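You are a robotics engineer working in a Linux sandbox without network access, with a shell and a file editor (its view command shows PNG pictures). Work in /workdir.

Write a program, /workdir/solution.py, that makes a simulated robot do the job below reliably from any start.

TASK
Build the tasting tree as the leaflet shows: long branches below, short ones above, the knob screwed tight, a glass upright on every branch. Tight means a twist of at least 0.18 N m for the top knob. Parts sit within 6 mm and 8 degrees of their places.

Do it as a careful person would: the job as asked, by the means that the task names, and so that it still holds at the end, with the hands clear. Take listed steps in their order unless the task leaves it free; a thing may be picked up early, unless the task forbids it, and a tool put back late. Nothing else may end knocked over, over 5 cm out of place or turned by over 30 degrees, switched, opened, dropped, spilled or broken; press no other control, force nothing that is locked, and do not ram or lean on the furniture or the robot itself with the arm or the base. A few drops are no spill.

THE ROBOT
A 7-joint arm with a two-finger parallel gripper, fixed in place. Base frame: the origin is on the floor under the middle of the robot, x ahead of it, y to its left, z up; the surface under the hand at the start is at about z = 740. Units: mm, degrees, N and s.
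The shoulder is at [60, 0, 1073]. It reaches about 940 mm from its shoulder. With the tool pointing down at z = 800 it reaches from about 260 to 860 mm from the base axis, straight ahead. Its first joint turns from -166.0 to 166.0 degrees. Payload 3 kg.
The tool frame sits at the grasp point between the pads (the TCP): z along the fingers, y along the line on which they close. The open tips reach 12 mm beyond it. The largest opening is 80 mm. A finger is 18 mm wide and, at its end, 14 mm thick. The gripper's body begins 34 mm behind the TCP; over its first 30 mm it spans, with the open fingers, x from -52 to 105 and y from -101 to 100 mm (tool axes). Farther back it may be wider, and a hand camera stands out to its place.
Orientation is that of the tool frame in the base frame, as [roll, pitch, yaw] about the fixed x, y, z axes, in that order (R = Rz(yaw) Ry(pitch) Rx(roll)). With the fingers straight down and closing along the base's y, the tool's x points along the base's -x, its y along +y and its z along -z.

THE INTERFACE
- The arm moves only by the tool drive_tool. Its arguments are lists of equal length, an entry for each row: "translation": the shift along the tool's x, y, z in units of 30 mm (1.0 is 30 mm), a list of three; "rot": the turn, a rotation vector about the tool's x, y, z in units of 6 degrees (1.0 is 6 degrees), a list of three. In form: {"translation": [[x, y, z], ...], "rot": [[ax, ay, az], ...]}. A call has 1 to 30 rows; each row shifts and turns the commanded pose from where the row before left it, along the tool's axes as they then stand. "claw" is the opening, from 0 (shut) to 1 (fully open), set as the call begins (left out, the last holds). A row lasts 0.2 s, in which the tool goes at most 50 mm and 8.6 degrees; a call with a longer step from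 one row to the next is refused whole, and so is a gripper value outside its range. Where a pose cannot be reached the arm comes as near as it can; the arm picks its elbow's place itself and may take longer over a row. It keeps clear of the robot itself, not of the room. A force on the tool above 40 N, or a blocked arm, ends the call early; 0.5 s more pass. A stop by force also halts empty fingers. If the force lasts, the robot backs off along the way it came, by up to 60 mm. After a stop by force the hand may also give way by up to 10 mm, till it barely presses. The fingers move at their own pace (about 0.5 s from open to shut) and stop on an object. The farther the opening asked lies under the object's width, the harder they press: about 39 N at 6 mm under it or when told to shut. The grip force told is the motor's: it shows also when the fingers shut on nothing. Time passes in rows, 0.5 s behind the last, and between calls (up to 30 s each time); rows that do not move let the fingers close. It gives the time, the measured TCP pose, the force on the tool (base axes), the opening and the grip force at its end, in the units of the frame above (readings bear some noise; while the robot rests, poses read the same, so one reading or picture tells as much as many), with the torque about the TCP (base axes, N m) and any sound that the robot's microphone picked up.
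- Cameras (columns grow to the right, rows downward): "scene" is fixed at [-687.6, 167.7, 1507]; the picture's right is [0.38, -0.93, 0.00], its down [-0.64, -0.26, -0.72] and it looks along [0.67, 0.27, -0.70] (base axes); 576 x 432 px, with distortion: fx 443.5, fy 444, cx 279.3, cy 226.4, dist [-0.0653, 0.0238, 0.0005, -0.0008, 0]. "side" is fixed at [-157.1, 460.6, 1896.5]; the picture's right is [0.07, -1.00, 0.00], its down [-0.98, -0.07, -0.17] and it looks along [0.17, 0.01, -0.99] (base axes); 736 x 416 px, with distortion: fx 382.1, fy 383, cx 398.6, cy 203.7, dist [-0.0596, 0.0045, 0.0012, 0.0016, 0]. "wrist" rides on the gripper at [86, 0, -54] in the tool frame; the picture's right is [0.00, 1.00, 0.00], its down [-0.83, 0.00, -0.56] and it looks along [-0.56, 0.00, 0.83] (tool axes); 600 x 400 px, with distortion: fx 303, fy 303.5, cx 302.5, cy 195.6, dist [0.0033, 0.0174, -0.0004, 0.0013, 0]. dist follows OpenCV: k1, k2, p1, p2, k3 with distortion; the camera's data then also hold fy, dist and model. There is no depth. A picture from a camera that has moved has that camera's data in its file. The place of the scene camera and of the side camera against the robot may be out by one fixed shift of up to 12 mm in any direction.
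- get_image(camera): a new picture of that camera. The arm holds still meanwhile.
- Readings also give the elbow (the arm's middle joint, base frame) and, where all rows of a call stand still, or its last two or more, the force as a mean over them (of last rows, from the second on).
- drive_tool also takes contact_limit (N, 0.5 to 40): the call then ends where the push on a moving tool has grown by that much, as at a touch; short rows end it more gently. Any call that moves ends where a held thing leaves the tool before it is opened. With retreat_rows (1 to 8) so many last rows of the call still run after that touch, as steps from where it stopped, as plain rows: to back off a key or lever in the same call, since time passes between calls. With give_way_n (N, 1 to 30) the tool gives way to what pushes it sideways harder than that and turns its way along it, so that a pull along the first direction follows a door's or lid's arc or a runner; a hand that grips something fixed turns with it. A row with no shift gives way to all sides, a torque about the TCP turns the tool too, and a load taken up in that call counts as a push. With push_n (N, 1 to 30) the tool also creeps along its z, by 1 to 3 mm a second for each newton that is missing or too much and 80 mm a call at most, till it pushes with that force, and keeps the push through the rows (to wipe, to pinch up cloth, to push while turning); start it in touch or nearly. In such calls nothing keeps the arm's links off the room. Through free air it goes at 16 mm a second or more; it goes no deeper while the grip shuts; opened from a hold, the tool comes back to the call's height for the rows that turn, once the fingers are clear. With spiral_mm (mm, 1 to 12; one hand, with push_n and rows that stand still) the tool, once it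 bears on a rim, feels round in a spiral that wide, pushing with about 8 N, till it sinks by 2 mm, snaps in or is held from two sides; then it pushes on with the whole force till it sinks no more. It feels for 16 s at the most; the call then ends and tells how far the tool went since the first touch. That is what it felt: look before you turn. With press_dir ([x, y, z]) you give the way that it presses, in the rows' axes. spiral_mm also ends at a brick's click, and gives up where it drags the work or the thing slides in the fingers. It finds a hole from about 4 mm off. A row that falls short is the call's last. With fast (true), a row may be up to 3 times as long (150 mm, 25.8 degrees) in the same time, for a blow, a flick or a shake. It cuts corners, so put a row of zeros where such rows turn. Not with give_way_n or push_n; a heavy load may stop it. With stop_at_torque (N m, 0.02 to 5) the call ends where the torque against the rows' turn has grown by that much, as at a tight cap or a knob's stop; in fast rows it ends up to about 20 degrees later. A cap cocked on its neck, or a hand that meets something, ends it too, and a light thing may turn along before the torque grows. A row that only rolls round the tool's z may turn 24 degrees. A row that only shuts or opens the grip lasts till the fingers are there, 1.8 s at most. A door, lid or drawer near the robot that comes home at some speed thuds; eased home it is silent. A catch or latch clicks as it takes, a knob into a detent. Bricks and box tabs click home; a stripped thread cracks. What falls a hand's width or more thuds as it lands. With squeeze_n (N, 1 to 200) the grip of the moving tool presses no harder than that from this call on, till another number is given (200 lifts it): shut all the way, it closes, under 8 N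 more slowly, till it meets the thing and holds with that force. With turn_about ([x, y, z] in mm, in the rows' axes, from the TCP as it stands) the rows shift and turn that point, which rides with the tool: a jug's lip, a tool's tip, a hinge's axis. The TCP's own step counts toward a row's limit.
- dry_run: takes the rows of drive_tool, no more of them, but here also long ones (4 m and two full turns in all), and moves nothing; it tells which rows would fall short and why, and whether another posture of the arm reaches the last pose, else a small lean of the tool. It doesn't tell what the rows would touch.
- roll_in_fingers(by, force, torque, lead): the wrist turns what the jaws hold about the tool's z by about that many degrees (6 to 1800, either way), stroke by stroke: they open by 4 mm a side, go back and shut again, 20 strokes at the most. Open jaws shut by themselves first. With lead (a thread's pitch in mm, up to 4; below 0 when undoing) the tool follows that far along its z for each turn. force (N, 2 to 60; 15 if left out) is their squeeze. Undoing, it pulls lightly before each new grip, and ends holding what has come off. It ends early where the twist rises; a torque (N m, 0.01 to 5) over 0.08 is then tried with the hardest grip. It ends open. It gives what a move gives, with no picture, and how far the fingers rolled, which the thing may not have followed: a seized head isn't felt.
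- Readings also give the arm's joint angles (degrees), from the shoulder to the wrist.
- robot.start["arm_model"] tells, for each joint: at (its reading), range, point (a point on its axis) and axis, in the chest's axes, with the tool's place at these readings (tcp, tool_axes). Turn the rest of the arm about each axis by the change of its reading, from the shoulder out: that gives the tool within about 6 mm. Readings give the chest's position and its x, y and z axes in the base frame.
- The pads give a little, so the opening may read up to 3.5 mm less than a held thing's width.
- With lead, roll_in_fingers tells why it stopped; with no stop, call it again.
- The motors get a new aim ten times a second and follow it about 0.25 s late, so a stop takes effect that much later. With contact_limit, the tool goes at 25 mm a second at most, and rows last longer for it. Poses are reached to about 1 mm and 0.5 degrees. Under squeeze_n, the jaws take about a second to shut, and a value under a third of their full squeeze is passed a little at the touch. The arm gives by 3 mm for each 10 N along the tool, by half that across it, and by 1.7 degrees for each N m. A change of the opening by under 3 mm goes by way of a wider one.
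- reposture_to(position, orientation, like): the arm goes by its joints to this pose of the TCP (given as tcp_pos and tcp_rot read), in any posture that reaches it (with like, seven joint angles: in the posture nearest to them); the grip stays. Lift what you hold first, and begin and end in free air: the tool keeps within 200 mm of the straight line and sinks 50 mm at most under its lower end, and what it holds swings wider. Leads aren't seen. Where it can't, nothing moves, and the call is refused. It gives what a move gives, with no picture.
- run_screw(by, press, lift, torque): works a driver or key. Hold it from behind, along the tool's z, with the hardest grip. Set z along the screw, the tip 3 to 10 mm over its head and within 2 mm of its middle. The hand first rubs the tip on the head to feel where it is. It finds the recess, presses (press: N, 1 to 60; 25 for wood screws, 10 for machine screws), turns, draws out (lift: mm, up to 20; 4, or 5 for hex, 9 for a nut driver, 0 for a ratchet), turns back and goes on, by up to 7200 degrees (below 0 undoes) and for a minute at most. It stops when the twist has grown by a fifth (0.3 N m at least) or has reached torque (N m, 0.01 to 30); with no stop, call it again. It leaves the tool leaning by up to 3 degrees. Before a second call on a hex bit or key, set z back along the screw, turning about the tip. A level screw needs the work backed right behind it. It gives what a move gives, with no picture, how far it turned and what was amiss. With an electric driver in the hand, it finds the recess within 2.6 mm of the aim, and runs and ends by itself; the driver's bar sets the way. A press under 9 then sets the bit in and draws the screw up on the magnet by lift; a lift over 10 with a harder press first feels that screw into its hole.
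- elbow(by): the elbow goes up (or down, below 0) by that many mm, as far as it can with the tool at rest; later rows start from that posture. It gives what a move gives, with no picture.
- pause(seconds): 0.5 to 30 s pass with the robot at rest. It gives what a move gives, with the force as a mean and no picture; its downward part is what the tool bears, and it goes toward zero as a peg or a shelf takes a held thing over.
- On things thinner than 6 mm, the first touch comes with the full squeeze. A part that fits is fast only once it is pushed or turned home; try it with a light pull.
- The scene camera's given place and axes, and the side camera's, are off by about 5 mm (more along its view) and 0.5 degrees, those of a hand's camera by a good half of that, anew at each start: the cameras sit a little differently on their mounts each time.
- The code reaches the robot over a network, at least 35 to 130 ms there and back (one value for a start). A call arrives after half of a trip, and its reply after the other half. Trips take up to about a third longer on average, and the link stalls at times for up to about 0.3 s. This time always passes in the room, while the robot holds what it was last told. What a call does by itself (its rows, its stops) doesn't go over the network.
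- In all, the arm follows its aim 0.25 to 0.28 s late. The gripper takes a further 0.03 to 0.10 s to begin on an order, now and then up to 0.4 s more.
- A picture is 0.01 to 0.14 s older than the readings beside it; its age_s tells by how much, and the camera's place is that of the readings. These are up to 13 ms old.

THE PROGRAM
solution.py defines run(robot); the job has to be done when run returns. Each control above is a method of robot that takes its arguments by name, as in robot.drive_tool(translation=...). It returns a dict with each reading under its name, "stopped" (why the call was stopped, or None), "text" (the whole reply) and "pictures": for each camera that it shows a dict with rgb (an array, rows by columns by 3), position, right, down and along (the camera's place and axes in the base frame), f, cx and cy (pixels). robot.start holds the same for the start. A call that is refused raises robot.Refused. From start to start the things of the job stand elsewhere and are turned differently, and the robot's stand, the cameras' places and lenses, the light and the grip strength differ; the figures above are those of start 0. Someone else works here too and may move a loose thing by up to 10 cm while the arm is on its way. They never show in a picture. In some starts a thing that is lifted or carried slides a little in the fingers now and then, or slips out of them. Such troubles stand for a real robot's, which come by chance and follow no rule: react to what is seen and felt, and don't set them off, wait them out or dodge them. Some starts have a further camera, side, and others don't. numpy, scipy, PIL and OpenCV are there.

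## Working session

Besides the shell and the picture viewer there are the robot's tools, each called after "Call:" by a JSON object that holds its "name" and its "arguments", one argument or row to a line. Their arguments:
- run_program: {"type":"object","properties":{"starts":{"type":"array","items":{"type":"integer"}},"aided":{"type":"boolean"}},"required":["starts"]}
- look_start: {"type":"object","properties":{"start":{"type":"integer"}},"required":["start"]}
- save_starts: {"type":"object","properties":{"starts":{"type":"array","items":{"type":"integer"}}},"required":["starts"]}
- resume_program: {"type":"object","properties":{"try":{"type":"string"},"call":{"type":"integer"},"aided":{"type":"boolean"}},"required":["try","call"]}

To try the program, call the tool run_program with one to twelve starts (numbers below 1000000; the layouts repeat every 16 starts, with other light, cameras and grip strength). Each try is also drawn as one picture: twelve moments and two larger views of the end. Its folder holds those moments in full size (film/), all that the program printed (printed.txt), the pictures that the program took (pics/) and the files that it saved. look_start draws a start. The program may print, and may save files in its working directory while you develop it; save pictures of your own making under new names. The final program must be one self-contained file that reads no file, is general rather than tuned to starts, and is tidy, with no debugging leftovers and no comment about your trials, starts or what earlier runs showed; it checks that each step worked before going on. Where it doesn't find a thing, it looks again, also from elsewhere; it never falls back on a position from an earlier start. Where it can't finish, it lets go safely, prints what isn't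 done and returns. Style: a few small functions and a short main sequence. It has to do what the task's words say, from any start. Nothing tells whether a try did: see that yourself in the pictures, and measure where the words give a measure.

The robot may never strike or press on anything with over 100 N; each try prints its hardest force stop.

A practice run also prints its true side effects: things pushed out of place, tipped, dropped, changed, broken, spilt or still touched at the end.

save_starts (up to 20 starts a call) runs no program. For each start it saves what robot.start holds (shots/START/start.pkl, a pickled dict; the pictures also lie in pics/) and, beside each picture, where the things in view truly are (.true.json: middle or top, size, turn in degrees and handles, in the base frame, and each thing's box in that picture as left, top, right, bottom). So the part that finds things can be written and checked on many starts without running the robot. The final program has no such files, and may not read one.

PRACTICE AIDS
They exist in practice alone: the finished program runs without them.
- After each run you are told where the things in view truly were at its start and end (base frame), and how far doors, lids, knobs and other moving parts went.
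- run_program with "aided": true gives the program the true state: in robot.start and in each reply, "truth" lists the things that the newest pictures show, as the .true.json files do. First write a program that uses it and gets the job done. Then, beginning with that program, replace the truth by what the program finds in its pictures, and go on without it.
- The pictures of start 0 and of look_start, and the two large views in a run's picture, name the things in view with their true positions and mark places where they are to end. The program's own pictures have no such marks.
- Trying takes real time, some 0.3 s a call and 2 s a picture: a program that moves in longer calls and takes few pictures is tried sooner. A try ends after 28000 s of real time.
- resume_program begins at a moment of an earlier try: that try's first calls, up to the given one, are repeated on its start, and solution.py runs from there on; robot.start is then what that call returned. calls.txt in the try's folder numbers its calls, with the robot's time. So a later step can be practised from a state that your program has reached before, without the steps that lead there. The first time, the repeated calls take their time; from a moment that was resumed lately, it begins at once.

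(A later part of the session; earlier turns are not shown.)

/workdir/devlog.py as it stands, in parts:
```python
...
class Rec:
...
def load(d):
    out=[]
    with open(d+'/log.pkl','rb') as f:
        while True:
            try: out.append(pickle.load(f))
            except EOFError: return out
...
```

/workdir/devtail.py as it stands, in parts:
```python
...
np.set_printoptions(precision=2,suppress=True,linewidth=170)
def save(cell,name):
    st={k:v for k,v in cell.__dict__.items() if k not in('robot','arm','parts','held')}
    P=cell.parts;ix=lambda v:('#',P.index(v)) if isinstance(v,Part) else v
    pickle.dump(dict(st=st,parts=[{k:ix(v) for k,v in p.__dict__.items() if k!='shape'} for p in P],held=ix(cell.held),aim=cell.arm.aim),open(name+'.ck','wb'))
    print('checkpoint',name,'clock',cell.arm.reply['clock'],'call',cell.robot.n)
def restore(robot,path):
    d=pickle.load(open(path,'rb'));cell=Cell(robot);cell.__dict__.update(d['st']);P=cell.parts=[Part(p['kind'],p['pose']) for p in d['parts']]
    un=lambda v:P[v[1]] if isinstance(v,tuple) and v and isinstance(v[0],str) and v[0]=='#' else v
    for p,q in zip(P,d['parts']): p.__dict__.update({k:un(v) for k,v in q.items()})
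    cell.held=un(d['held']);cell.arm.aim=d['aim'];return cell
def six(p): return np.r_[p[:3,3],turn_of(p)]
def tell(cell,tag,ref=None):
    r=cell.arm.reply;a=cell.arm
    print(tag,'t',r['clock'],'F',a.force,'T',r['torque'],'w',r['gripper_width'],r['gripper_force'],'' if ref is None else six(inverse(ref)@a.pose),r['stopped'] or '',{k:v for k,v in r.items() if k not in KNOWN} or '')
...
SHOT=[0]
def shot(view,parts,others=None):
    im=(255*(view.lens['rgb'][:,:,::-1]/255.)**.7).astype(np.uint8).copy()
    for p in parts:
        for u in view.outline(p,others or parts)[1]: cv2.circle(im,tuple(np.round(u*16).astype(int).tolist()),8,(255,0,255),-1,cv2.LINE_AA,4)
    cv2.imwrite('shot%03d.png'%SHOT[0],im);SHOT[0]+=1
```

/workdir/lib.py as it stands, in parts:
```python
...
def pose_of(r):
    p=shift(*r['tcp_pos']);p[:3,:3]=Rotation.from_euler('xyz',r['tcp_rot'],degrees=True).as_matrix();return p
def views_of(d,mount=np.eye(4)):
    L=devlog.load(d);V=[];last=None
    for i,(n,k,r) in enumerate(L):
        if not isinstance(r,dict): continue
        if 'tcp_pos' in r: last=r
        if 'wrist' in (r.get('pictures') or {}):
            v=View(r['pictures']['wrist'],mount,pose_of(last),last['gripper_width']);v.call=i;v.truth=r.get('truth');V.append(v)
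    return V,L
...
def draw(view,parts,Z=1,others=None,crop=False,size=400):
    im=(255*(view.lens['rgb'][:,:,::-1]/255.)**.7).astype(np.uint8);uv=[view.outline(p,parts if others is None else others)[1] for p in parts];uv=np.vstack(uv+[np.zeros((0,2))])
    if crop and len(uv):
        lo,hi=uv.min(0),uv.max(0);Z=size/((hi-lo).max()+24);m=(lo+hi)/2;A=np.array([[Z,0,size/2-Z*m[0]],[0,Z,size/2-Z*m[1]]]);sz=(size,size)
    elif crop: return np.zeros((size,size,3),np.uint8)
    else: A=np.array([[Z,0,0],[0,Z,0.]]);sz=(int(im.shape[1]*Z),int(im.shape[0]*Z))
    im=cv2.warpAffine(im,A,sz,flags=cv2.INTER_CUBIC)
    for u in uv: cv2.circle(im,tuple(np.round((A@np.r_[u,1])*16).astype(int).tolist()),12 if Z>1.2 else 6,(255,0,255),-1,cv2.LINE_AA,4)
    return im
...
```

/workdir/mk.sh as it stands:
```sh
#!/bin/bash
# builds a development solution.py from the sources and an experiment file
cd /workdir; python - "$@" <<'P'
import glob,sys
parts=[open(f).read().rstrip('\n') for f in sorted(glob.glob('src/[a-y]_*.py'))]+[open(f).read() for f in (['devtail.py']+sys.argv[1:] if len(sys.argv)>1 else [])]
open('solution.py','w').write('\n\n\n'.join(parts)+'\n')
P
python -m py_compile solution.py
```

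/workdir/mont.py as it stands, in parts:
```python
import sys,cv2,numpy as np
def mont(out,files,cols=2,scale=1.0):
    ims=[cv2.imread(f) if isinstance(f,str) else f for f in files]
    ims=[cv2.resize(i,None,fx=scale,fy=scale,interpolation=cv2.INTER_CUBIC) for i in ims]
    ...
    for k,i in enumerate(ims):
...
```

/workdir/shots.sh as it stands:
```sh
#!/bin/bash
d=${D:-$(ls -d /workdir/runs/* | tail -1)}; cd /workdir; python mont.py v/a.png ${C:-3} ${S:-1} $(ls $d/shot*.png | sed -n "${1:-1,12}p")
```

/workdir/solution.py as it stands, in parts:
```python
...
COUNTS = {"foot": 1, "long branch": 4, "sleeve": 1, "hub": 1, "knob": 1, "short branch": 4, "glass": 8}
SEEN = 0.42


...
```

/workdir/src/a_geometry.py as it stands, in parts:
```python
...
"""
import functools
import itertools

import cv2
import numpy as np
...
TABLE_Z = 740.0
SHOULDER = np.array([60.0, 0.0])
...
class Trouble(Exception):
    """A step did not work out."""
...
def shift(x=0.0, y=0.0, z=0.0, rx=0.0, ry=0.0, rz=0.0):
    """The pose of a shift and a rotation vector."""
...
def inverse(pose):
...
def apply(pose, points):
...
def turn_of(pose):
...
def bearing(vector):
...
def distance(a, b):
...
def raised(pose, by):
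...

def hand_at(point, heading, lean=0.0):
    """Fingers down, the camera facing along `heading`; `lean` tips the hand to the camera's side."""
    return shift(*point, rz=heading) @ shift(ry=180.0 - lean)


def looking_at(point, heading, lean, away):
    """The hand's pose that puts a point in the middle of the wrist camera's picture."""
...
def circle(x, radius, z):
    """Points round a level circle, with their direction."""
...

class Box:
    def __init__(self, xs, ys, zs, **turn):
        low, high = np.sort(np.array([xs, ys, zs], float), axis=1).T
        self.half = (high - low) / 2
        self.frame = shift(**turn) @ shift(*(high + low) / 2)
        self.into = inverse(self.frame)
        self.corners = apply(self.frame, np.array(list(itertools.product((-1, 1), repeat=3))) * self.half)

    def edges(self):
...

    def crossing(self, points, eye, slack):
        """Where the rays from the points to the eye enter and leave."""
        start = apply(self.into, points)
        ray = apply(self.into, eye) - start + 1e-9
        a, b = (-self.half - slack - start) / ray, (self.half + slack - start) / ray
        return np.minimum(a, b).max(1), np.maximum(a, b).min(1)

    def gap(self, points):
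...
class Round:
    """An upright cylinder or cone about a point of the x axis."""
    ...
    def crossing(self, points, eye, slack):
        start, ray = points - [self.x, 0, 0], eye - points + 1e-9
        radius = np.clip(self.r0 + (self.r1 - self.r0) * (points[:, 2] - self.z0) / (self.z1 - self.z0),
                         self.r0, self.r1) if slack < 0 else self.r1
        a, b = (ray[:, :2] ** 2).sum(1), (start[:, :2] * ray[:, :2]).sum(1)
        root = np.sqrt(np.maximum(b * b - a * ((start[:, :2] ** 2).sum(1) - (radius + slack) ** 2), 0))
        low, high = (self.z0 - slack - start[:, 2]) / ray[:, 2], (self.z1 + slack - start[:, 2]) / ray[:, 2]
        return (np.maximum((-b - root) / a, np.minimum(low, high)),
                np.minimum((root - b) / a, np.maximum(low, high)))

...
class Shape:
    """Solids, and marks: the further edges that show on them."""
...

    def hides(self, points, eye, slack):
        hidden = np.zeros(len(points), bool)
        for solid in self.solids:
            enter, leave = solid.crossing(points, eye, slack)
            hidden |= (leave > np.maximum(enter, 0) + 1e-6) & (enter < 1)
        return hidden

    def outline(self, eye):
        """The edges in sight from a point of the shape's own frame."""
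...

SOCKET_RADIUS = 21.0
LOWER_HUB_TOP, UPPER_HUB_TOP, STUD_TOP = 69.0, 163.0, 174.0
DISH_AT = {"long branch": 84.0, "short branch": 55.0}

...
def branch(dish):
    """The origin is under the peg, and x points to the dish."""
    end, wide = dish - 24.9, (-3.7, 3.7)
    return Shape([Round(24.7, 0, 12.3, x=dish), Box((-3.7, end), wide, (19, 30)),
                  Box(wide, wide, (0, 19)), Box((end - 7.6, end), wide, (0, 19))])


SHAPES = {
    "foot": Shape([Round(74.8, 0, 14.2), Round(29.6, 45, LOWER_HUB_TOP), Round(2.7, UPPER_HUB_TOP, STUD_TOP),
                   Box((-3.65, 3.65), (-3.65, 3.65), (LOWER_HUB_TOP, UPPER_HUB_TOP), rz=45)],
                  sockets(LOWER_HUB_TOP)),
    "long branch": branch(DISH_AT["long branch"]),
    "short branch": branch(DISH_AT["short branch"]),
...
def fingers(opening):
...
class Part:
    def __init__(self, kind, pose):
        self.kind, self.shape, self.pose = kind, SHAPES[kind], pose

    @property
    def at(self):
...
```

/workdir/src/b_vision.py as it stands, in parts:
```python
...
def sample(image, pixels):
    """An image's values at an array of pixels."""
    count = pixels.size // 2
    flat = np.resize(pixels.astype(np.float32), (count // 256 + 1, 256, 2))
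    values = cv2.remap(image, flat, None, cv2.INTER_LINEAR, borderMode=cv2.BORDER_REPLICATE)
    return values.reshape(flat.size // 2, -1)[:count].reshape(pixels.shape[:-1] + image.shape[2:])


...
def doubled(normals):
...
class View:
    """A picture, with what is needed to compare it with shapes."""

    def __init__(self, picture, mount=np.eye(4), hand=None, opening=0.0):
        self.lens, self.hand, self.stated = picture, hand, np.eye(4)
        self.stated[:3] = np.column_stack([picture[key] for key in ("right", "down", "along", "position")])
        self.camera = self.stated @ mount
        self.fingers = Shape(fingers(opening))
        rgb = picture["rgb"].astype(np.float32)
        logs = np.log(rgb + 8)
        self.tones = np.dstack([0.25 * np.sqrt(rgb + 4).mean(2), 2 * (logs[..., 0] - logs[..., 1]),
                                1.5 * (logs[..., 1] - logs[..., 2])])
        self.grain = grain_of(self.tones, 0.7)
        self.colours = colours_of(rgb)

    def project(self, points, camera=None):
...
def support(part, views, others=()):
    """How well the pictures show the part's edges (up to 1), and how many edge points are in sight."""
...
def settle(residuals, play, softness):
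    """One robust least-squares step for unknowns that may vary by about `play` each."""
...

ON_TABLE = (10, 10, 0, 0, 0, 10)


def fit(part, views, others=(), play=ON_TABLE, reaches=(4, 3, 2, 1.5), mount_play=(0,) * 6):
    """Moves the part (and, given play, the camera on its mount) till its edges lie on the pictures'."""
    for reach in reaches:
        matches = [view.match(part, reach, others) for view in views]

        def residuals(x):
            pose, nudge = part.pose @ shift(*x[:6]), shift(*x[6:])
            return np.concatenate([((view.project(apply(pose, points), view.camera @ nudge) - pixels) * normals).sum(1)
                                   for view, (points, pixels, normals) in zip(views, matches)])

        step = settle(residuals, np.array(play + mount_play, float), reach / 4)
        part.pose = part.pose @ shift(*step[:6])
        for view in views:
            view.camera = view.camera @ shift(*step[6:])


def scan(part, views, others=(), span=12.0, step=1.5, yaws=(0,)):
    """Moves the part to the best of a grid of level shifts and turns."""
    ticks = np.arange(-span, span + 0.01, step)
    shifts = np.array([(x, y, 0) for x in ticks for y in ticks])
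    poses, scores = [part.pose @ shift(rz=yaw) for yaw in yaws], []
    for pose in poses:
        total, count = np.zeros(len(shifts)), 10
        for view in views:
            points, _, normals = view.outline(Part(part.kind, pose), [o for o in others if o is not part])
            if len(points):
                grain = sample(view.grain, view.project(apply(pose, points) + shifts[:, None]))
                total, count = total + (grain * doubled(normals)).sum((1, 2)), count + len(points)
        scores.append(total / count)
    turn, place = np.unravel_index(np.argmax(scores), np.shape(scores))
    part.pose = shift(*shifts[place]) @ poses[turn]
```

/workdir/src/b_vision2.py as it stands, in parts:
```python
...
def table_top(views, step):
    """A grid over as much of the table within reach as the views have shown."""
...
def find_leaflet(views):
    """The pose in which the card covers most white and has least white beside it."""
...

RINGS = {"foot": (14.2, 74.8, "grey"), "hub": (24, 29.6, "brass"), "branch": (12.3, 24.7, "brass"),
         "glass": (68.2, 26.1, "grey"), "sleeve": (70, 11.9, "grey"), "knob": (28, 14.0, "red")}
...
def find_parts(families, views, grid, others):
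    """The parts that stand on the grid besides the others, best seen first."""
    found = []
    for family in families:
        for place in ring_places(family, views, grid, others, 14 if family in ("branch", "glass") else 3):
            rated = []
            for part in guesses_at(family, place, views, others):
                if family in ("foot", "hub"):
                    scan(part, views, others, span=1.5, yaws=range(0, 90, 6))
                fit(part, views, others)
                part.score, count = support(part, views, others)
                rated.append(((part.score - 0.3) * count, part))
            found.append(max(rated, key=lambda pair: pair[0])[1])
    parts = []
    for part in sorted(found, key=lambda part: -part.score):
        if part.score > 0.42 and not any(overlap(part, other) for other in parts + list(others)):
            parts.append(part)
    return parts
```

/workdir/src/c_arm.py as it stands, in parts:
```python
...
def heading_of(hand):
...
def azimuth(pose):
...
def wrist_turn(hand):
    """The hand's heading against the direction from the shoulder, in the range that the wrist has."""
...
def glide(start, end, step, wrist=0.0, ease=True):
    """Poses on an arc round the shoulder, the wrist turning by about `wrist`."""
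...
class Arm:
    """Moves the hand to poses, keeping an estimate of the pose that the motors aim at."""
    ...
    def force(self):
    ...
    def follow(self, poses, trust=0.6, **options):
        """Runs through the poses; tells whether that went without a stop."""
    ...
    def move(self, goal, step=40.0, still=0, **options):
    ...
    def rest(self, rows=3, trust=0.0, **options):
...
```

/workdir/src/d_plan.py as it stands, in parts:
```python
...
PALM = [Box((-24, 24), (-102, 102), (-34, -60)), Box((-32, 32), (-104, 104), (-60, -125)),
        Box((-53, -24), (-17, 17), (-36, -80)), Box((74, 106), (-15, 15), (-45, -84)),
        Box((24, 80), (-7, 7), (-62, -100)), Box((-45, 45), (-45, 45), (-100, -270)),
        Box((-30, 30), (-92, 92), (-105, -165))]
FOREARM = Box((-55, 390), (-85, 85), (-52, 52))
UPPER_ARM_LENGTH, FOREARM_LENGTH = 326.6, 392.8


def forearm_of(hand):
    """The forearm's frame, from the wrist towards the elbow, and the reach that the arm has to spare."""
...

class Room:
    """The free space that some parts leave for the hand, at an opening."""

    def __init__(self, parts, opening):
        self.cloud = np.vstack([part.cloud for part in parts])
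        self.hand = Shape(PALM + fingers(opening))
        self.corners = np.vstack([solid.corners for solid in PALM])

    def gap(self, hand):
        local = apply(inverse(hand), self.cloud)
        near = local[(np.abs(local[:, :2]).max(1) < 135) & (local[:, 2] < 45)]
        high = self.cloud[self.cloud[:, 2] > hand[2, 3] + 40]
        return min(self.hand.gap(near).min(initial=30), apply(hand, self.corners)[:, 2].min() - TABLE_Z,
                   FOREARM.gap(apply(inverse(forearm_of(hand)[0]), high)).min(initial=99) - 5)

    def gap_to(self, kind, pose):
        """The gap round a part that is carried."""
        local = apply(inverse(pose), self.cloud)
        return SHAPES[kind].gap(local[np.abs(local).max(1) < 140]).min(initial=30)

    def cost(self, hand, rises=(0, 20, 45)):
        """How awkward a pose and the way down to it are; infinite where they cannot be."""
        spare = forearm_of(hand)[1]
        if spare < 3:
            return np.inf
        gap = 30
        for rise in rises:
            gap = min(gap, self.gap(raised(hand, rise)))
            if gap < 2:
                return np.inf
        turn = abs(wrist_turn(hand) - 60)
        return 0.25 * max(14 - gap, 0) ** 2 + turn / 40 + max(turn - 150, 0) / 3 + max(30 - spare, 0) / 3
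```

```bash
cd /workdir; python - <<'E'
s=open('src/a_geometry.py').read()
# solids answer "hides" themselves, so that shapes can be nested
s=s.replace('''    def crossing(self, points, eye, slack):
        """Where the rays from the points to the eye enter and leave."""
''','''    def hides(self, points, eye, slack):
''').replace("        return np.minimum(a, b).max(1), np.maximum(a, b).min(1)\n","        return crossed(np.minimum(a, b).max(1), np.maximum(a, b).min(1))\n")
s=s.replace("    def crossing(self, points, eye, slack):","    def hides(self, points, eye, slack):")
s=s.replace('''        return (np.maximum((-b - root) / a, np.minimum(low, high)),
                np.minimum((root - b) / a, np.maximum(low, high)))''','''        return crossed(np.maximum((-b - root) / a, np.minimum(low, high)),
                       np.minimum((root - b) / a, np.maximum(low, high)))''')
s=s.replace('''class Box:''','''def crossed(enter, leave):
    """Whether rays that enter and leave a solid at these shares of their length pass through it."""
    return (leave > np.maximum(enter, 0) + 1e-6) & (enter < 1)


class Box:''')
s=s.replace('''        hidden = np.zeros(len(points), bool)
        for solid in self.solids:
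            enter, leave = solid.crossing(points, eye, slack)
            hidden |= (leave > np.maximum(enter, 0) + 1e-6) & (enter < 1)
        return hidden
''','''        return np.any([solid.hides(points, eye, slack) for solid in self.solids], axis=0)
''')
s=s.replace('''SOCKET_RADIUS = 21.0''','''class Placed:
    """A shape at a pose, as one solid of a larger shape."""

    def __init__(self, shape, pose):
        self.shape, self.pose, self.into = shape, pose, inverse(pose)

    def edges(self):
        return np.empty((0, 6))

    def contour(self, eye):
        edges = self.shape.outline(apply(self.into, eye))
        return np.hstack([apply(self.pose, edges[:, :3]), edges[:, 3:] @ self.pose[:3, :3].T])

    def cloud(self):
        return apply(self.pose, self.shape.cloud)

    def hides(self, points, eye, slack):
        return self.shape.hides(apply(self.into, points), apply(self.into, eye), slack)

    def gap(self, points):
        return self.shape.gap(apply(self.into, points))


SOCKET_RADIUS = 21.0''')
s=s.replace('''    def __init__(self, kind, pose):
        self.kind, self.shape, self.pose = kind, SHAPES[kind], pose
''','''    def __init__(self, kind, pose, shape=None):
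        self.kind, self.pose, self.shape = kind, pose, shape or SHAPES[kind]

    def copy(self, change=np.eye(4)):
        return Part(self.kind, self.pose @ change, self.shape)
''')
s=s.replace('''    end, wide = dish - 24.9, (-3.7, 3.7)
    return Shape([Round(24.7, 0, 12.3, x=dish), Box((-3.7, end), wide, (19, 30)),
                  Box(wide, wide, (0, 19)), Box((end - 7.6, end), wide, (0, 19))])''','''    end, wide = dish - 24.9, (-3.9, 3.9)
    return Shape([Round(24.7, 0, 12.3, x=dish), Box((-3.7, end), wide, (19, 30)),
                  Box(wide, wide, (0, 19)), Box((end - 7.6, end), wide, (0, 19))], [circle(dish, 22.2, 12.3)])''')
open('src/a_geometry.py','w').write(s)

s=open('src/b_vision.py').read()
s=s.replace('''    def __init__(self, picture, mount=np.eye(4), hand=None, opening=0.0):
        self.lens, self.hand, self.stated = picture, hand, np.eye(4)
        self.stated[:3] = np.column_stack([picture[key] for key in ("right", "down", "along", "position")])
        self.camera = self.stated @ mount
''','''    def __init__(self, picture, hand=None, opening=0.0):
        self.lens, self.hand, self.stated = picture, hand, np.eye(4)
        self.stated[:3] = np.column_stack([picture[key] for key in ("right", "down", "along", "position")])
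        self.camera = self.stated
''')
a=s.index('def scan(')
s=s[:a]+'''def scan(part, views, others, shifts, turns):
    """Moves the part by the best of some turns (in its own frame) and shifts (in the base frame)."""
    trials, scores = [part.copy(turn) for turn in turns], []
    for trial in trials:
        total, count = np.zeros(len(shifts)), 10
        for view in views:
            points, _, normals = view.outline(trial, [other for other in others if other is not part])
            keep = slice(None, None, len(points) // 300 + 1)
            grain = sample(view.grain, view.project(apply(trial.pose, points[keep]) + shifts[:, None]))
            total, count = total + (grain * doubled(normals[keep])).sum((1, 2)), count + len(points[keep])
        scores.append(total / count)
    turn, place = np.unravel_index(np.argmax(scores), np.shape(scores))
    part.pose = shift(*shifts[place]) @ trials[turn].pose


def mesh(span, step, axes=np.eye(3)[:2]):
    """A square of shifts along two axes."""
    ticks = np.arange(-span, span + 0.01, step)
    return np.array(list(itertools.product(ticks, ticks))) @ axes


def yaws(angles):
    return [shift(rz=angle) for angle in angles]
'''
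s=s.replace("ON_TABLE = (10, 10, 0, 0, 0, 10)\n","ON_TABLE = (10, 10, 0, 0, 0, 10)\nROUND = (\"sleeve\", \"knob\", \"glass\")\n")
s=s.replace('''    for reach in reaches:
        matches''','''    play = np.array(play + mount_play, float)
    play[5] *= part.kind not in ROUND
    for reach in reaches:
        matches''').replace("settle(residuals, np.array(play + mount_play, float), reach / 4)","settle(residuals, play, reach / 4)")
s=s.replace("values.reshape(flat.size // 2, -1)[:count]","values.reshape(flat.size // 2, -1)[:count]")
open('src/b_vision.py','w').write(s)
s=open('src/b_vision2.py').read()
s=s.replace("scan(part, views, others, span=1.5, yaws=range(0, 90, 6))","scan(part, views, others, mesh(1.5, 1.5), yaws(range(0, 90, 6)))")
s=s.replace("part.score > 0.42 and","part.score > SEEN and").replace("RINGS = {","SEEN = 0.42\nRINGS = {")
open('src/b_vision2.py','w').write(s)
s=open('lib.py').read()
s=s.replace("v=View(r['pictures']['wrist'],mount,pose_of(last),last['gripper_width']);","v=View(r['pictures']['wrist'],pose_of(last),last['gripper_width']);v.camera=shift(*drift)@v.stated@mount;").replace("def views_of(d,mount=np.eye(4)):","def views_of(d,mount=np.eye(4),drift=(0,0,0)):")
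open('lib.py','w').write(s)

s=open('src/d_plan.py').read()
a=s.index('class Room')
s=s[:a]+'''class Room:
    """The free space that some parts leave for the hand, at an opening of the fingers."""

    def __init__(self, parts, opening):
        self.cloud = np.vstack([part.cloud for part in parts])
        self.hand = Shape(PALM + fingers(opening))
        self.corners = np.vstack([solid.corners for solid in PALM])

    def gap(self, hand):
        local = apply(inverse(hand), self.cloud)
        near = local[(np.abs(local[:, :2]).max(1) < 135) & (local[:, 2] < 45)]
        high = self.cloud[self.cloud[:, 2] > hand[2, 3] + 40]
        return min(self.hand.gap(near).min(initial=30), apply(hand, self.corners)[:, 2].min() - TABLE_Z,
                   FOREARM.gap(apply(inverse(forearm_of(hand)[0]), high)).min(initial=99) - 5)

    def gap_round(self, kind, pose):
        local = apply(inverse(pose), self.cloud)
        return SHAPES[kind].gap(local[np.abs(local).max(1) < 140]).min(initial=30)

    def cost(self, hand):
        """How awkward a pose and the ways to and from it are; infinite where they cannot be."""
        spare, gap = forearm_of(hand)[1], 30
        for pose in (hand, backed(hand, 25), backed(hand, HOVER), raised(hand, 25), raised(hand, 70)):
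            gap = min(gap, self.gap(pose)) if spare > 2 else 0
            if gap < LEAST_GAP:
                return np.inf
        turn = abs(wrist_turn(hand) - 60)
        return 0.25 * max(14 - gap, 0) ** 2 + turn / 40 + max(turn - 150, 0) / 3 + max(30 - spare, 0) / 3
'''
s=s.replace("UPPER_ARM_LENGTH, FOREARM_LENGTH = 326.6, 392.8\n","UPPER_ARM_LENGTH, FOREARM_LENGTH = 326.6, 392.8\nHOVER, LEAST_GAP = 60.0, 2.0\n")
s+='''

# ---------------------------------------------------------------- the leaflet's steps

class Handling(NamedTuple):
    grips: list      # hand poses in the part's frame, the best first
    turns: range     # the turns about its upright that leave the part the same
    width: float     # between the pads
    opening: float   # of the fingers on their way to and from the part
    squeeze: float   # N
    entry: float     # how high over its seat the part first meets the tree


def grips(points, headings, leans):
    return [hand_at(point, heading, lean) for lean in leans for heading in headings for point in points]


LEANS, ANY_TURN = (0, 10, -12, 20, -24, 30, -36), range(0, 360, 15)
HANDLING = {
    "long branch": Handling(grips([(45, 0, 24)], (180, 0), LEANS), range(1), 8, 28, 200, 19),
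    "short branch": Handling(grips([(22, 0, 24)], (180, 0), LEANS), range(1), 8, 28, 200, 19),
    "sleeve": Handling(grips([(0, 0, 64)], [0], LEANS), ANY_TURN, 24, 46, 200, 105),
    "hub": Handling(grips([(0, 0, 17)], range(0, 90, 15), LEANS), range(0, 360, 90), 59, 80, 200, 35),
    "knob": Handling(grips([(0, 0, 26)], [0], LEANS), ANY_TURN, 28, 50, 200, 11),
    "glass": Handling(grips([(0, 0, 60)], [0], LEANS), ANY_TURN, 51, 70, 20, 10),
}


class Place:
    """Where a part belongs, in the foot's frame; `pose` is where it was seen once it is there."""

    def __init__(self, kind, offset, on=None):
        self.kind, self.offset, self.on, self.pose = kind, offset, on, None

    @property
    def seat(self):
        if self.on is None:
            return self.offset
        return (self.on.seat if self.on.pose is None else self.on.pose) @ self.offset


def leaflet_steps():
    """The places to be filled, step by step."""
    def branches(kind, level, on=None):
        return [Place(kind, shift(rz=90 * k) @ shift(SOCKET_RADIUS, 0, level - PEG), on) for k in range(4)]

    def glasses(branches):
        return [Place("glass", shift(DISH_AT[on.kind], 0, DISH_FLOOR), on) for on in branches]

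    hub = Place("hub", shift(z=UPPER_HUB_TOP - 24, rz=45))
    long, short = branches("long branch", LOWER_HUB_TOP), branches("short branch", 24, hub)
    return [long, [Place("sleeve", shift(z=LOWER_HUB_TOP))], [hub], [Place("knob", shift(z=UPPER_HUB_TOP))],
            short, glasses(long), glasses(short)]


def tree_shape(members):
    """The foot with parts on it, given as kinds with poses."""
    return Shape([Placed(SHAPES[kind], pose) for kind, pose in [("foot", np.eye(4))] + members])
'''
open('src/d_plan.py','w').write(s)
s=open('src/a_geometry.py').read()
s=s.replace("import itertools\n","import itertools\nfrom typing import NamedTuple\n").replace('''def hand_at(''','''def backed(hand, by):
    return hand @ shift(z=-by)


def hand_at(''').replace('DISH_AT = {','PEG, DISH_FLOOR = 19.0, 3.0\nDISH_AT = {')
open('src/a_geometry.py','w').write(s)
E
cat > src/e_cell.py <<'E'
# ---------------------------------------------------------------- the work place

FAMILIES = ["hub", "branch", "glass", "sleeve", "knob"]
IN_HAND = (3, 0.5, 3, 0.5, 4, 0.5)


class Cell:
    """The arm, and what is known of the things round it."""

    def __init__(self, robot):
        self.robot, self.arm = robot, Arm(robot)
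        self.drift, self.mount = np.eye(4), np.eye(4)
        self.steps = leaflet_steps()
        self.leaflet, self.tree, self.loose, self.table = None, None, [], None
        self.held, self.grip = None, None

    def places(self, filled):
        return [place for step in self.steps for place in step if (place.pose is not None) == filled]

    def besides(self, *parts):
        return [part for part in [self.leaflet, self.tree, self.held] + self.loose if part and part not in parts]

    def fill(self, place, pose):
        place.pose = pose
        self.tree.shape = tree_shape([(place.kind, place.pose) for place in self.places(True)])

    def look(self):
        view = View(self.robot.get_image(camera="wrist")["pictures"]["wrist"], self.arm.pose, self.arm.opening)
        view.camera = self.drift @ view.stated @ self.mount
        if self.held:
            self.held.pose = view.hand @ inverse(self.grip)
        return view

    def refit(self, part, views, span=6.0, step=1.0, play=ON_TABLE):
        """Takes a standing part's pose from pictures, if they show it near where it was."""
        trial, others = part.copy(), self.besides(part)
        scan(trial, views, others, mesh(span, step), yaws([0] if part.kind in ROUND else [0, -4, 4]))
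        fit(trial, views, others, play)
        trace("refit", part, trial, views, others)
        if support(trial, views, others)[0] < SEEN:
            return False
        part.pose = trial.pose
        return True

    # ------------------------------------------------------------ moving about

    def level(self):
        """The height of the hand at which it, and what it holds, pass over the tree."""
        top = self.tree.cloud[:, 2].max() if self.tree else TABLE_Z + 250
        return top + 25 + (self.grip[2, 3] if self.held else 15)

    def way_to(self, goal, step):
        """Up, across where the leaflet lets the hand pass, and down."""
        start = self.arm.aim
        room = self.leaflet and Room([self.leaflet], 80)
        for level in max(start[2, 3], goal[2, 3], self.level()) + np.arange(0, 160, 20):
            over, above = (raised(pose, level - pose[2, 3]) for pose in (start, goal))
            across = glide(over, above, step, wrist_turn(goal) - self.arm.wrist)
            if not room or all(room.gap(hand) > 10 and (
                    not self.held or room.gap_round(self.held.kind, hand @ inverse(self.grip)) > 10) for hand in across):
                break
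        up, down = (glide(a, b, 30.0) if distance(a, b) > 2 else [] for a, b in ((start, over), (above, goal)))
        return up + across + down

    def travel(self, goal, **options):
        """Goes to a pose over the top of things; tells whether the hand got there."""
        if not self.arm.follow(self.way_to(goal, 38.0 if self.held else 45.0), **options):
            raise Trouble("a move was stopped: %s" % self.arm.reply["stopped"])
        return distance(self.arm.pose, goal) < 8 and np.linalg.norm(turn_of(inverse(goal) @ self.arm.pose)) < 3

    # ------------------------------------------------------------ looking about

    def overview(self, radius, turn, lean):
        """Pictures from high above, along the table as far as it is seen to go."""
        fixed = [View(picture) for name, picture in self.robot.start["pictures"].items() if name != "wrist"]
        angles, views = list(np.arange(-40.0, 111, 25)), []
        while True:
            top = table_top(fixed + views, 25.0)[:, :2] - SHOULDER
            spans = bearing(top[np.hypot(*top.T) < 750].T)
            over = [angle for angle in angles if spans.min() + 5 < angle < spans.max() - 5]
            if not over:
                return views
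            now = azimuth(self.arm.pose)
            angle = min(over if views else (over[0], over[-1]), key=lambda angle: abs(angle - now))
            angles.remove(angle)
            point = apply(shift(*SHOULDER, rz=angle), [radius, 0, TABLE_Z + 445])
            self.travel(hand_at(point, angle + turn, lean), claw=1.0)
            views.append(self.look())

    def calibrate(self):
        """Finds how the camera sits on the hand, from pictures of the foot from four sides."""
        views, foot = [], self.tree.copy()
        for heading, lean in ((170, 0), (90, -25), (0, 0), (-80, -25)):
            self.travel(looking_at(foot.at + [0, 0, LOWER_HUB_TOP], azimuth(foot.pose) + heading, lean, 250))
            views.append(self.look())
        equations = np.vstack([np.hstack([np.eye(3), -view.hand[:3, :3]]) for view in views] + [np.eye(6)[2:3]])
        offsets = np.concatenate([view.hand[:3, 3] - view.stated[:3, 3] for view in views] + [[0]])
        drift = shift(*np.linalg.lstsq(equations, offsets, rcond=None)[0][:3])
        for view in views:
            view.camera = drift @ view.stated
        scan(foot, views, [], mesh(9, 1.5), yaws([0]))
        fit(foot, views, play=(5, 5, 3, 0, 0, 5), reaches=(8, 6, 4, 3, 2, 1.5, 1.5), mount_play=(3, 3, 5, .5, .5, .5))
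        trace("calibrate", self.tree, foot, views, [])
        if min(support(foot, [view])[0] for view in views) < 0.55:
            raise Trouble("the foot did not stay in its place")
        self.drift, self.mount = drift, inverse(drift @ views[0].stated) @ views[0].camera
        self.tree.pose, self.calibrated = foot.pose, True

    def survey(self):
        """Finds the leaflet, the tree and the loose parts, from other sides too if some are missing."""
        views, wanted = [], collections.Counter(place.kind for place in self.places(False))
        for radius, turn, lean in ((495, 0, -17), (600, 60, -25), (420, 170, -34)):
            views += self.overview(radius, turn, lean)
            self.table, grid = table_top(views, 20.0), table_top(views, 3.0)
            self.leaflet, self.loose = find_leaflet(views), []
            if not self.places(True):
                self.tree = (find_parts(["foot"], views, grid, [self.leaflet]) or [None])[0]
            elif not self.refit(self.tree, views) and not self.refit(self.tree, views[-4:], 120, 3.0):
                continue
            if self.tree is None:
                continue
            if not self.places(True):
                self.calibrate()
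                for view in views:
                    view.camera = self.drift @ view.stated @ self.mount
            grid[:, 2] = self.table[:, 2] = self.tree.at[2]
            self.loose = find_parts(FAMILIES, views, grid, self.besides())
            if not wanted - collections.Counter(part.kind for part in self.loose):
                return
        if self.tree is None:
            raise Trouble("the foot was not found")
E
sed -i 's/^import functools/import collections\nimport functools/' src/a_geometry.py
python - <<'E'
s=open('/workdir/devtail.py').read()
a=s.index('def save(');b=s.index('def six(')
s=s[:a]+'''def save(cell,name):
    P=[p for p in [cell.leaflet,cell.tree,cell.held]+cell.loose]
    pickle.dump(dict(st={k:getattr(cell,k) for k in('drift','mount','table','grip')},parts=[p and (p.kind,p.pose) for p in P],places=[p.pose for s in cell.steps for p in s],aim=cell.arm.aim),open(name+'.ck','wb'))
    print('CK',name,'call',cell.robot.n,'t',cell.arm.reply['clock'])
def restore(robot,path):
    d=pickle.load(open(path,'rb'));cell=Cell(robot);cell.__dict__.update(d['st']);P=[p and Part(*p) for p in d['parts']]
    cell.leaflet,cell.tree,cell.held,*cell.loose=P
    for p,q in zip([p for s in cell.steps for p in s],d['places']): cell.fill(p,q)
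    cell.arm.aim=d['aim'];return cell
def trace(tag,part,trial,views,others):
    sc=support(trial,views,others);print(f'  {tag} {part.kind} #{SHOT[0]}',six(inverse(part.pose)@trial.pose),f'{sc[0]:.2f}/{sc[1]}');shot(views[-1],[trial],others)
'''+s[b:]
s=s.replace("view.outline(p,others or parts)","view.outline(p,parts if others is None else others)").replace("'shot%03d.png'","'shot%03d.jpg'")
open('/workdir/devtail.py','w').write(s)
E
sed -i 's/shot\*.png/shot*.jpg/' shots.sh
cat > x.py <<'E'
def run(robot):
    robot=devlog.Rec(robot);cell=Cell(robot);arm=cell.arm;t0=time.time()
    for i in range(3):
        try: cell.survey();break
        except Trouble as e: print(e)
    print('survey',time.time()-t0,[p.kind[0] for p in cell.loose],six(cell.mount),cell.drift[:3,3]);save(cell,'a')
    foot=cell.tree
    grip=hand_at([45,0,24],180)
    P=[p for p in cell.loose if p.kind=='long branch']
    costs=[Room(cell.besides(p),30).cost(p.pose@grip) for p in P];print(np.array(costs))
    p=P[int(np.argmin(costs))]
    seats=[foot.pose@q.seat for q in cell.steps[0]];costs=[Room(cell.besides(p),30).cost(s@grip) for s in seats];print(np.array(costs));place=cell.steps[0][int(np.argmin(costs))]
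    cell.travel(raised(p.pose@grip,60),claw=28/80)
    if not cell.refit(p,[cell.look()]): return
    arm.move(raised(p.pose@grip,10),still=1);arm.move(p.pose@grip,5,still=3);tell(cell,'down',p.pose@grip)
    arm.rest(4,claw=0);tell(cell,'shut',p.pose@grip)
    cell.refit(p,[cell.look()],2,.4)
    cell.held=p;cell.loose.remove(p);cell.grip=inverse(p.pose)@arm.pose;print('grip',six(inverse(grip)@cell.grip))
    def inhand(v):
        q=p.copy();fit(q,[v],play=IN_HAND,reaches=(6,4,3,2));trace('inhand',p,q,[v],[])
    g=foot.pose@place.seat@cell.grip;high=raised(g,cell.level()-g[2,3])
    cell.travel(high@shift(y=-120));v=cell.look();inhand(v)
    if not cell.refit(foot,[v],3): return
    seat=foot.pose@place.seat;g=seat@cell.grip
    cell.travel(high);arm.move(raised(g,25),5,still=3,contact_limit=5);tell(cell,'hover',raised(g,25));v=cell.look();inhand(v);cell.refit(foot.copy(),[v],2,.5,(3,3,0,0,0,0))
    arm.move(raised(g,24),2,still=3);tell(cell,'hover',raised(g,24))
    save(cell,'b');pickle.dump(g,open('g.pkl','wb'))
    base=arm.force
    for h in (20,18,17,16,14,12,9,6,3,2,1,0,-1,-2,-3):
        arm.move(raised(g,h),2,still=3,trust=0);tell(cell,f'h{h}',g)
        if arm.force[2]-base[2]>5: break
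    inhand(cell.look())
    if h>3: return
    arm.rest(4,claw=.35);cell.held=None;arm.move(raised(arm.aim,70),20,still=2);v=cell.look();p.pose=seat.copy();cell.refit(p,[v],3,1,(2,2,2,3,3,3))
    for hd in (60,-60):
        cell.travel(looking_at(apply(seat,[40,0,15]),heading_of(g)+hd,0,250));cell.refit(p,[cell.look()],3,1,(2,2,2,3,3,3));print(six(inverse(seat)@p.pose))
E
./mk.sh x.py
```

```text
(no output)
```

Call:
{"name": "run_program", "arguments": {
  "starts": [1]
}}

```text
start 1: the program ran to its end; ended at 106 s after 52 calls; force stops 0; side effects: none; picture: runs/011_start1/film.png
truly, at the start (base frame, mm): tree foot middle [101.0, 546.0, 827.0], turned -104.0 degrees; trunk sleeve middle [103.0, 354.0, 775.0], turned 120.0 degrees; upper hub middle [201.0, 362.0, 752.0], turned 15.0 degrees; long branch middle [-193.0, 391.0, 755.0], turned -96.0 degrees; tasting glass middle [364.0, 541.0, 774.0], turned 174.0 degrees; long branch middle [-361.0, 495.0, 755.0], turned 53.0 degrees; tasting glass middle [632.0, 608.0, 774.0], turned 86.0 degrees; long branch middle [-203.0, 516.0, 755.0], turned 168.0 degrees; tasting glass middle [292.0, 383.0, 774.0], turned 171.0 degrees; long branch middle [-209.0, 698.0, 755.0], turned -84.0 degrees; tasting glass middle [556.0, 368.0, 774.0], turned 99.0 degrees; short branch middle [-2.0, 380.0, 755.0], turned -169.0 degrees; tasting glass middle [440.0, 338.0, 774.0], turned -43.0 degrees; short branch middle [-54.0, 466.0, 755.0], turned 176.0 degrees; tasting glass middle [494.0, 511.0, 774.0], turned 86.0 degrees; short branch middle [-68.0, 554.0, 755.0], turned -171.0 degrees
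truly, at the end (base frame, mm): tree foot middle [101.0, 546.0, 827.0], turned -104.0 degrees; trunk sleeve middle [103.0, 354.0, 775.0], turned 120.0 degrees; upper hub middle [201.0, 362.0, 752.0], turned 15.0 degrees; long branch middle [-193.0, 391.0, 755.0], turned -96.0 degrees; tasting glass middle [364.0, 541.0, 774.0], turned 174.0 degrees; long branch middle [172.0, 529.0, 805.0], turned -13.0 degrees; tasting glass middle [632.0, 608.0, 774.0], turned 86.0 degrees; long branch middle [-203.0, 516.0, 755.0], turned 168.0 degrees; tasting glass middle [292.0, 383.0, 774.0], turned 171.0 degrees; long branch middle [-209.0, 698.0, 755.0], turned -84.0 degrees; tasting glass middle [556.0, 368.0, 774.0], turned 99.0 degrees; short branch middle [-2.0, 380.0, 755.0], turned -169.0 degrees; tasting glass middle [440.0, 338.0, 774.0], turned -43.0 degrees; short branch middle [-54.0, 466.0, 755.0], turned 176.0 degrees; tasting glass middle [494.0, 511.0, 774.0], turned 86.0 degrees; short branch middle [-68.0, 554.0, 755.0], turned -171.0 degrees
0.29  0.   -0.1   0.  ]  
  refit long branch #2 [ 0.18  0.62  0.    0.    0.   -0.01] 0.74/172
grip [ 0.35  0.39  0.29 -0.   -0.1  -0.01]
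  inhand long branch #3 [0.16 0.03 0.77 0.17 0.49 0.16] 0.71/170
  refit foot #4 [-0.23 -0.95  0.    0.    0.    0.74] 0.76/392
hover t 70.5 F [ 0.31 -0.27 -0.33] T [0.03, 0.02, -0.01] w 8.1 31.0 [ 1.22  0.26 -0.3   0.   -0.1   0.36]  
  inhand long branch #5 [-0.4   0.35  0.28  0.81  0.25  0.15] 0.75/170
  refit foot #6 [-0.24  1.86  0.    0.    0.   -0.  ] 0.00/0
hover t 72.2 F [-0.26  0.08 -0.66] T [-0.02, 0.01, 0.05] w 8.1 31.2 [ 1.4   0.12 -0.   -0.   -0.1  -0.14]  
CK b call 30 t 72.2
h20 t 73.9 F [ 0.05  0.13 -0.49] T [0.0, 0.02, 0.03] w 8.1 30.6 [  0.31   0.46 -21.2   -0.    -0.1   -0.14]  
h18 t 75.3 F [ 0.02  0.22 -0.58] T [0.02, -0.02, 0.02] w 8.1 30.7 [  0.28   0.77 -18.6   -0.1   -0.1   -0.14]  
h17 t 76.7 F [-0.54  0.46  1.19] T [0.02, 0.13, -0.04] w 8.1 30.9 [ -0.37   0.61 -17.7   -0.    -0.3   -0.04]  
h16 t 78.0 F [-0.69  0.13  3.76] T [0.0, 0.2, -0.01] w 8.1 30.8 [ -0.4    0.   -17.3   -0.    -0.4   -0.04]  
h14 t 79.4 F [-0.85  2.52  1.83] T [0.06, 0.12, -0.1] w 8.1 31.1 [ -0.31   0.39 -14.7    0.1   -0.3    0.06]  
h12 t 80.8 F [-2.8   0.44  0.38] T [0.01, 0.14, -0.05] w 8.1 31.5 [ -0.37   0.1  -11.3   -0.1   -0.2   -0.14]  
h9 t 82.4 F [-2.43 -0.05  0.27] T [0.02, 0.02, 0.01] w 8.1 31.1 [-0.6  -0.46 -8.9  -0.1  -0.2  -0.14]  
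h6 t 84.0 F [-3.83  1.53  1.58] T [0.06, 0.13, -0.04] w 8.1 31.1 [-0.48  0.03 -6.4  -0.   -0.3  -0.04]  
h3 t 85.5 F [-2.4   2.46  1.61] T [0.03, 0.09, -0.13] w 8.1 30.9 [-0.44  0.63 -3.7   0.   -0.3   0.06]  
h2 t 86.9 F [-3.91  2.24  2.34] T [0.06, 0.12, -0.11] w 8.1 31.1 [-0.37  0.51 -3.3  -0.   -0.4  -0.04]  
h1 t 88.3 F [-2.27  2.93  2.04] T [0.03, 0.08, -0.08] w 8.1 31.0 [-0.53  0.24 -2.    0.   -0.3   0.06]  
h0 t 89.7 F [-3.31  0.62  1.73] T [0.01, 0.08, -0.03] w 8.1 30.7 [-0.51 -0.17 -0.3  -0.1  -0.3  -0.14]  
h-1 t 91.0 F [-2.01  1.99  2.32] T [0.04, 0.11, -0.09] w 8.1 31.1 [-0.57  0.05 -0.3  -0.   -0.3  -0.04]  
h-2 t 92.4 F [-1.79 -0.32  5.01] T [0.04, 0.18, 0.01] w 8.1 31.1 [-0.61 -0.15 -0.1  -0.   -0.4  -0.14]  
  inhand long branch #7 [-0.65 -0.02  1.78  0.13  1.25  0.26] 0.76/172
  refit long branch #8 [-1.02  0.03  0.88 -0.55  0.75 -0.49] 0.78/217
  refit long branch #9 [-0.24 -1.38 -0.16 -1.06  1.18  0.08] 0.72/246
[-1.27 -1.35  0.73 -1.61  1.94 -0.4 ]
  refit long branch #10 [-0.1   2.33 -0.58  2.42 -0.44 -0.05] 0.74/247
[-1.37  0.97  0.09  0.81  1.49 -0.49]
```

```bash
cd /workdir; head -14 $(ls -d runs/* | tail -1)/printed.txt; S=.8 C=4 ./shots.sh
```

```text
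  calibrate foot #0 [ 1.63  1.42  0.19  0.    0.   -1.78] 0.73/1568
survey 37.26346826553345 ['k', 's', 'h', 'l', 'g', 's', 's', 'g', 's', 'g', 'l', 'g', 'g', 'g', 'g', 'l', 'l', 'g', 's'] [-0.45  0.72  4.35 -0.03  0.44 -0.31] [ 0.84 -0.48 -0.12]
CK a call 17 t 33.4
[ 2.47 11.42  1.84  0.98]
[12.29 18.94 11.26 10.18]
  refit long branch #1 [ 1.04 -1.33  0.    0.    0.    3.64] 0.85/259
down t 53.6 F [ 0.07  0.13 -0.09] T [0.0, 0.02, -0.03] w 28.1 0.0 [ 0.53 -0.22  0.19  0.   -0.1   0.  ]  
shut t 55.2 F [-0.1  -0.12 -0.15] T [0.03, -0.01, -0.01] w 8.1 31.4 [ 0.53 -0.22  0.29  0.   -0.1   0.  ]  
  refit long branch #2 [ 0.18  0.62  0.    0.    0.   -0.01] 0.74/172
grip [ 0.35  0.39  0.29 -0.   -0.1  -0.01]
  inhand long branch #3 [0.16 0.03 0.77 0.17 0.49 0.16] 0.71/170
  refit foot #4 [-0.23 -0.95  0.    0.    0.    0.74] 0.76/392
hover t 70.5 F [ 0.31 -0.27 -0.33] T [0.03, 0.02, -0.01] w 8.1 31.0 [ 1.22  0.26 -0.3   0.   -0.1   0.36]  
  inhand long branch #5 [-0.4   0.35  0.28  0.81  0.25  0.15] 0.75/170
```

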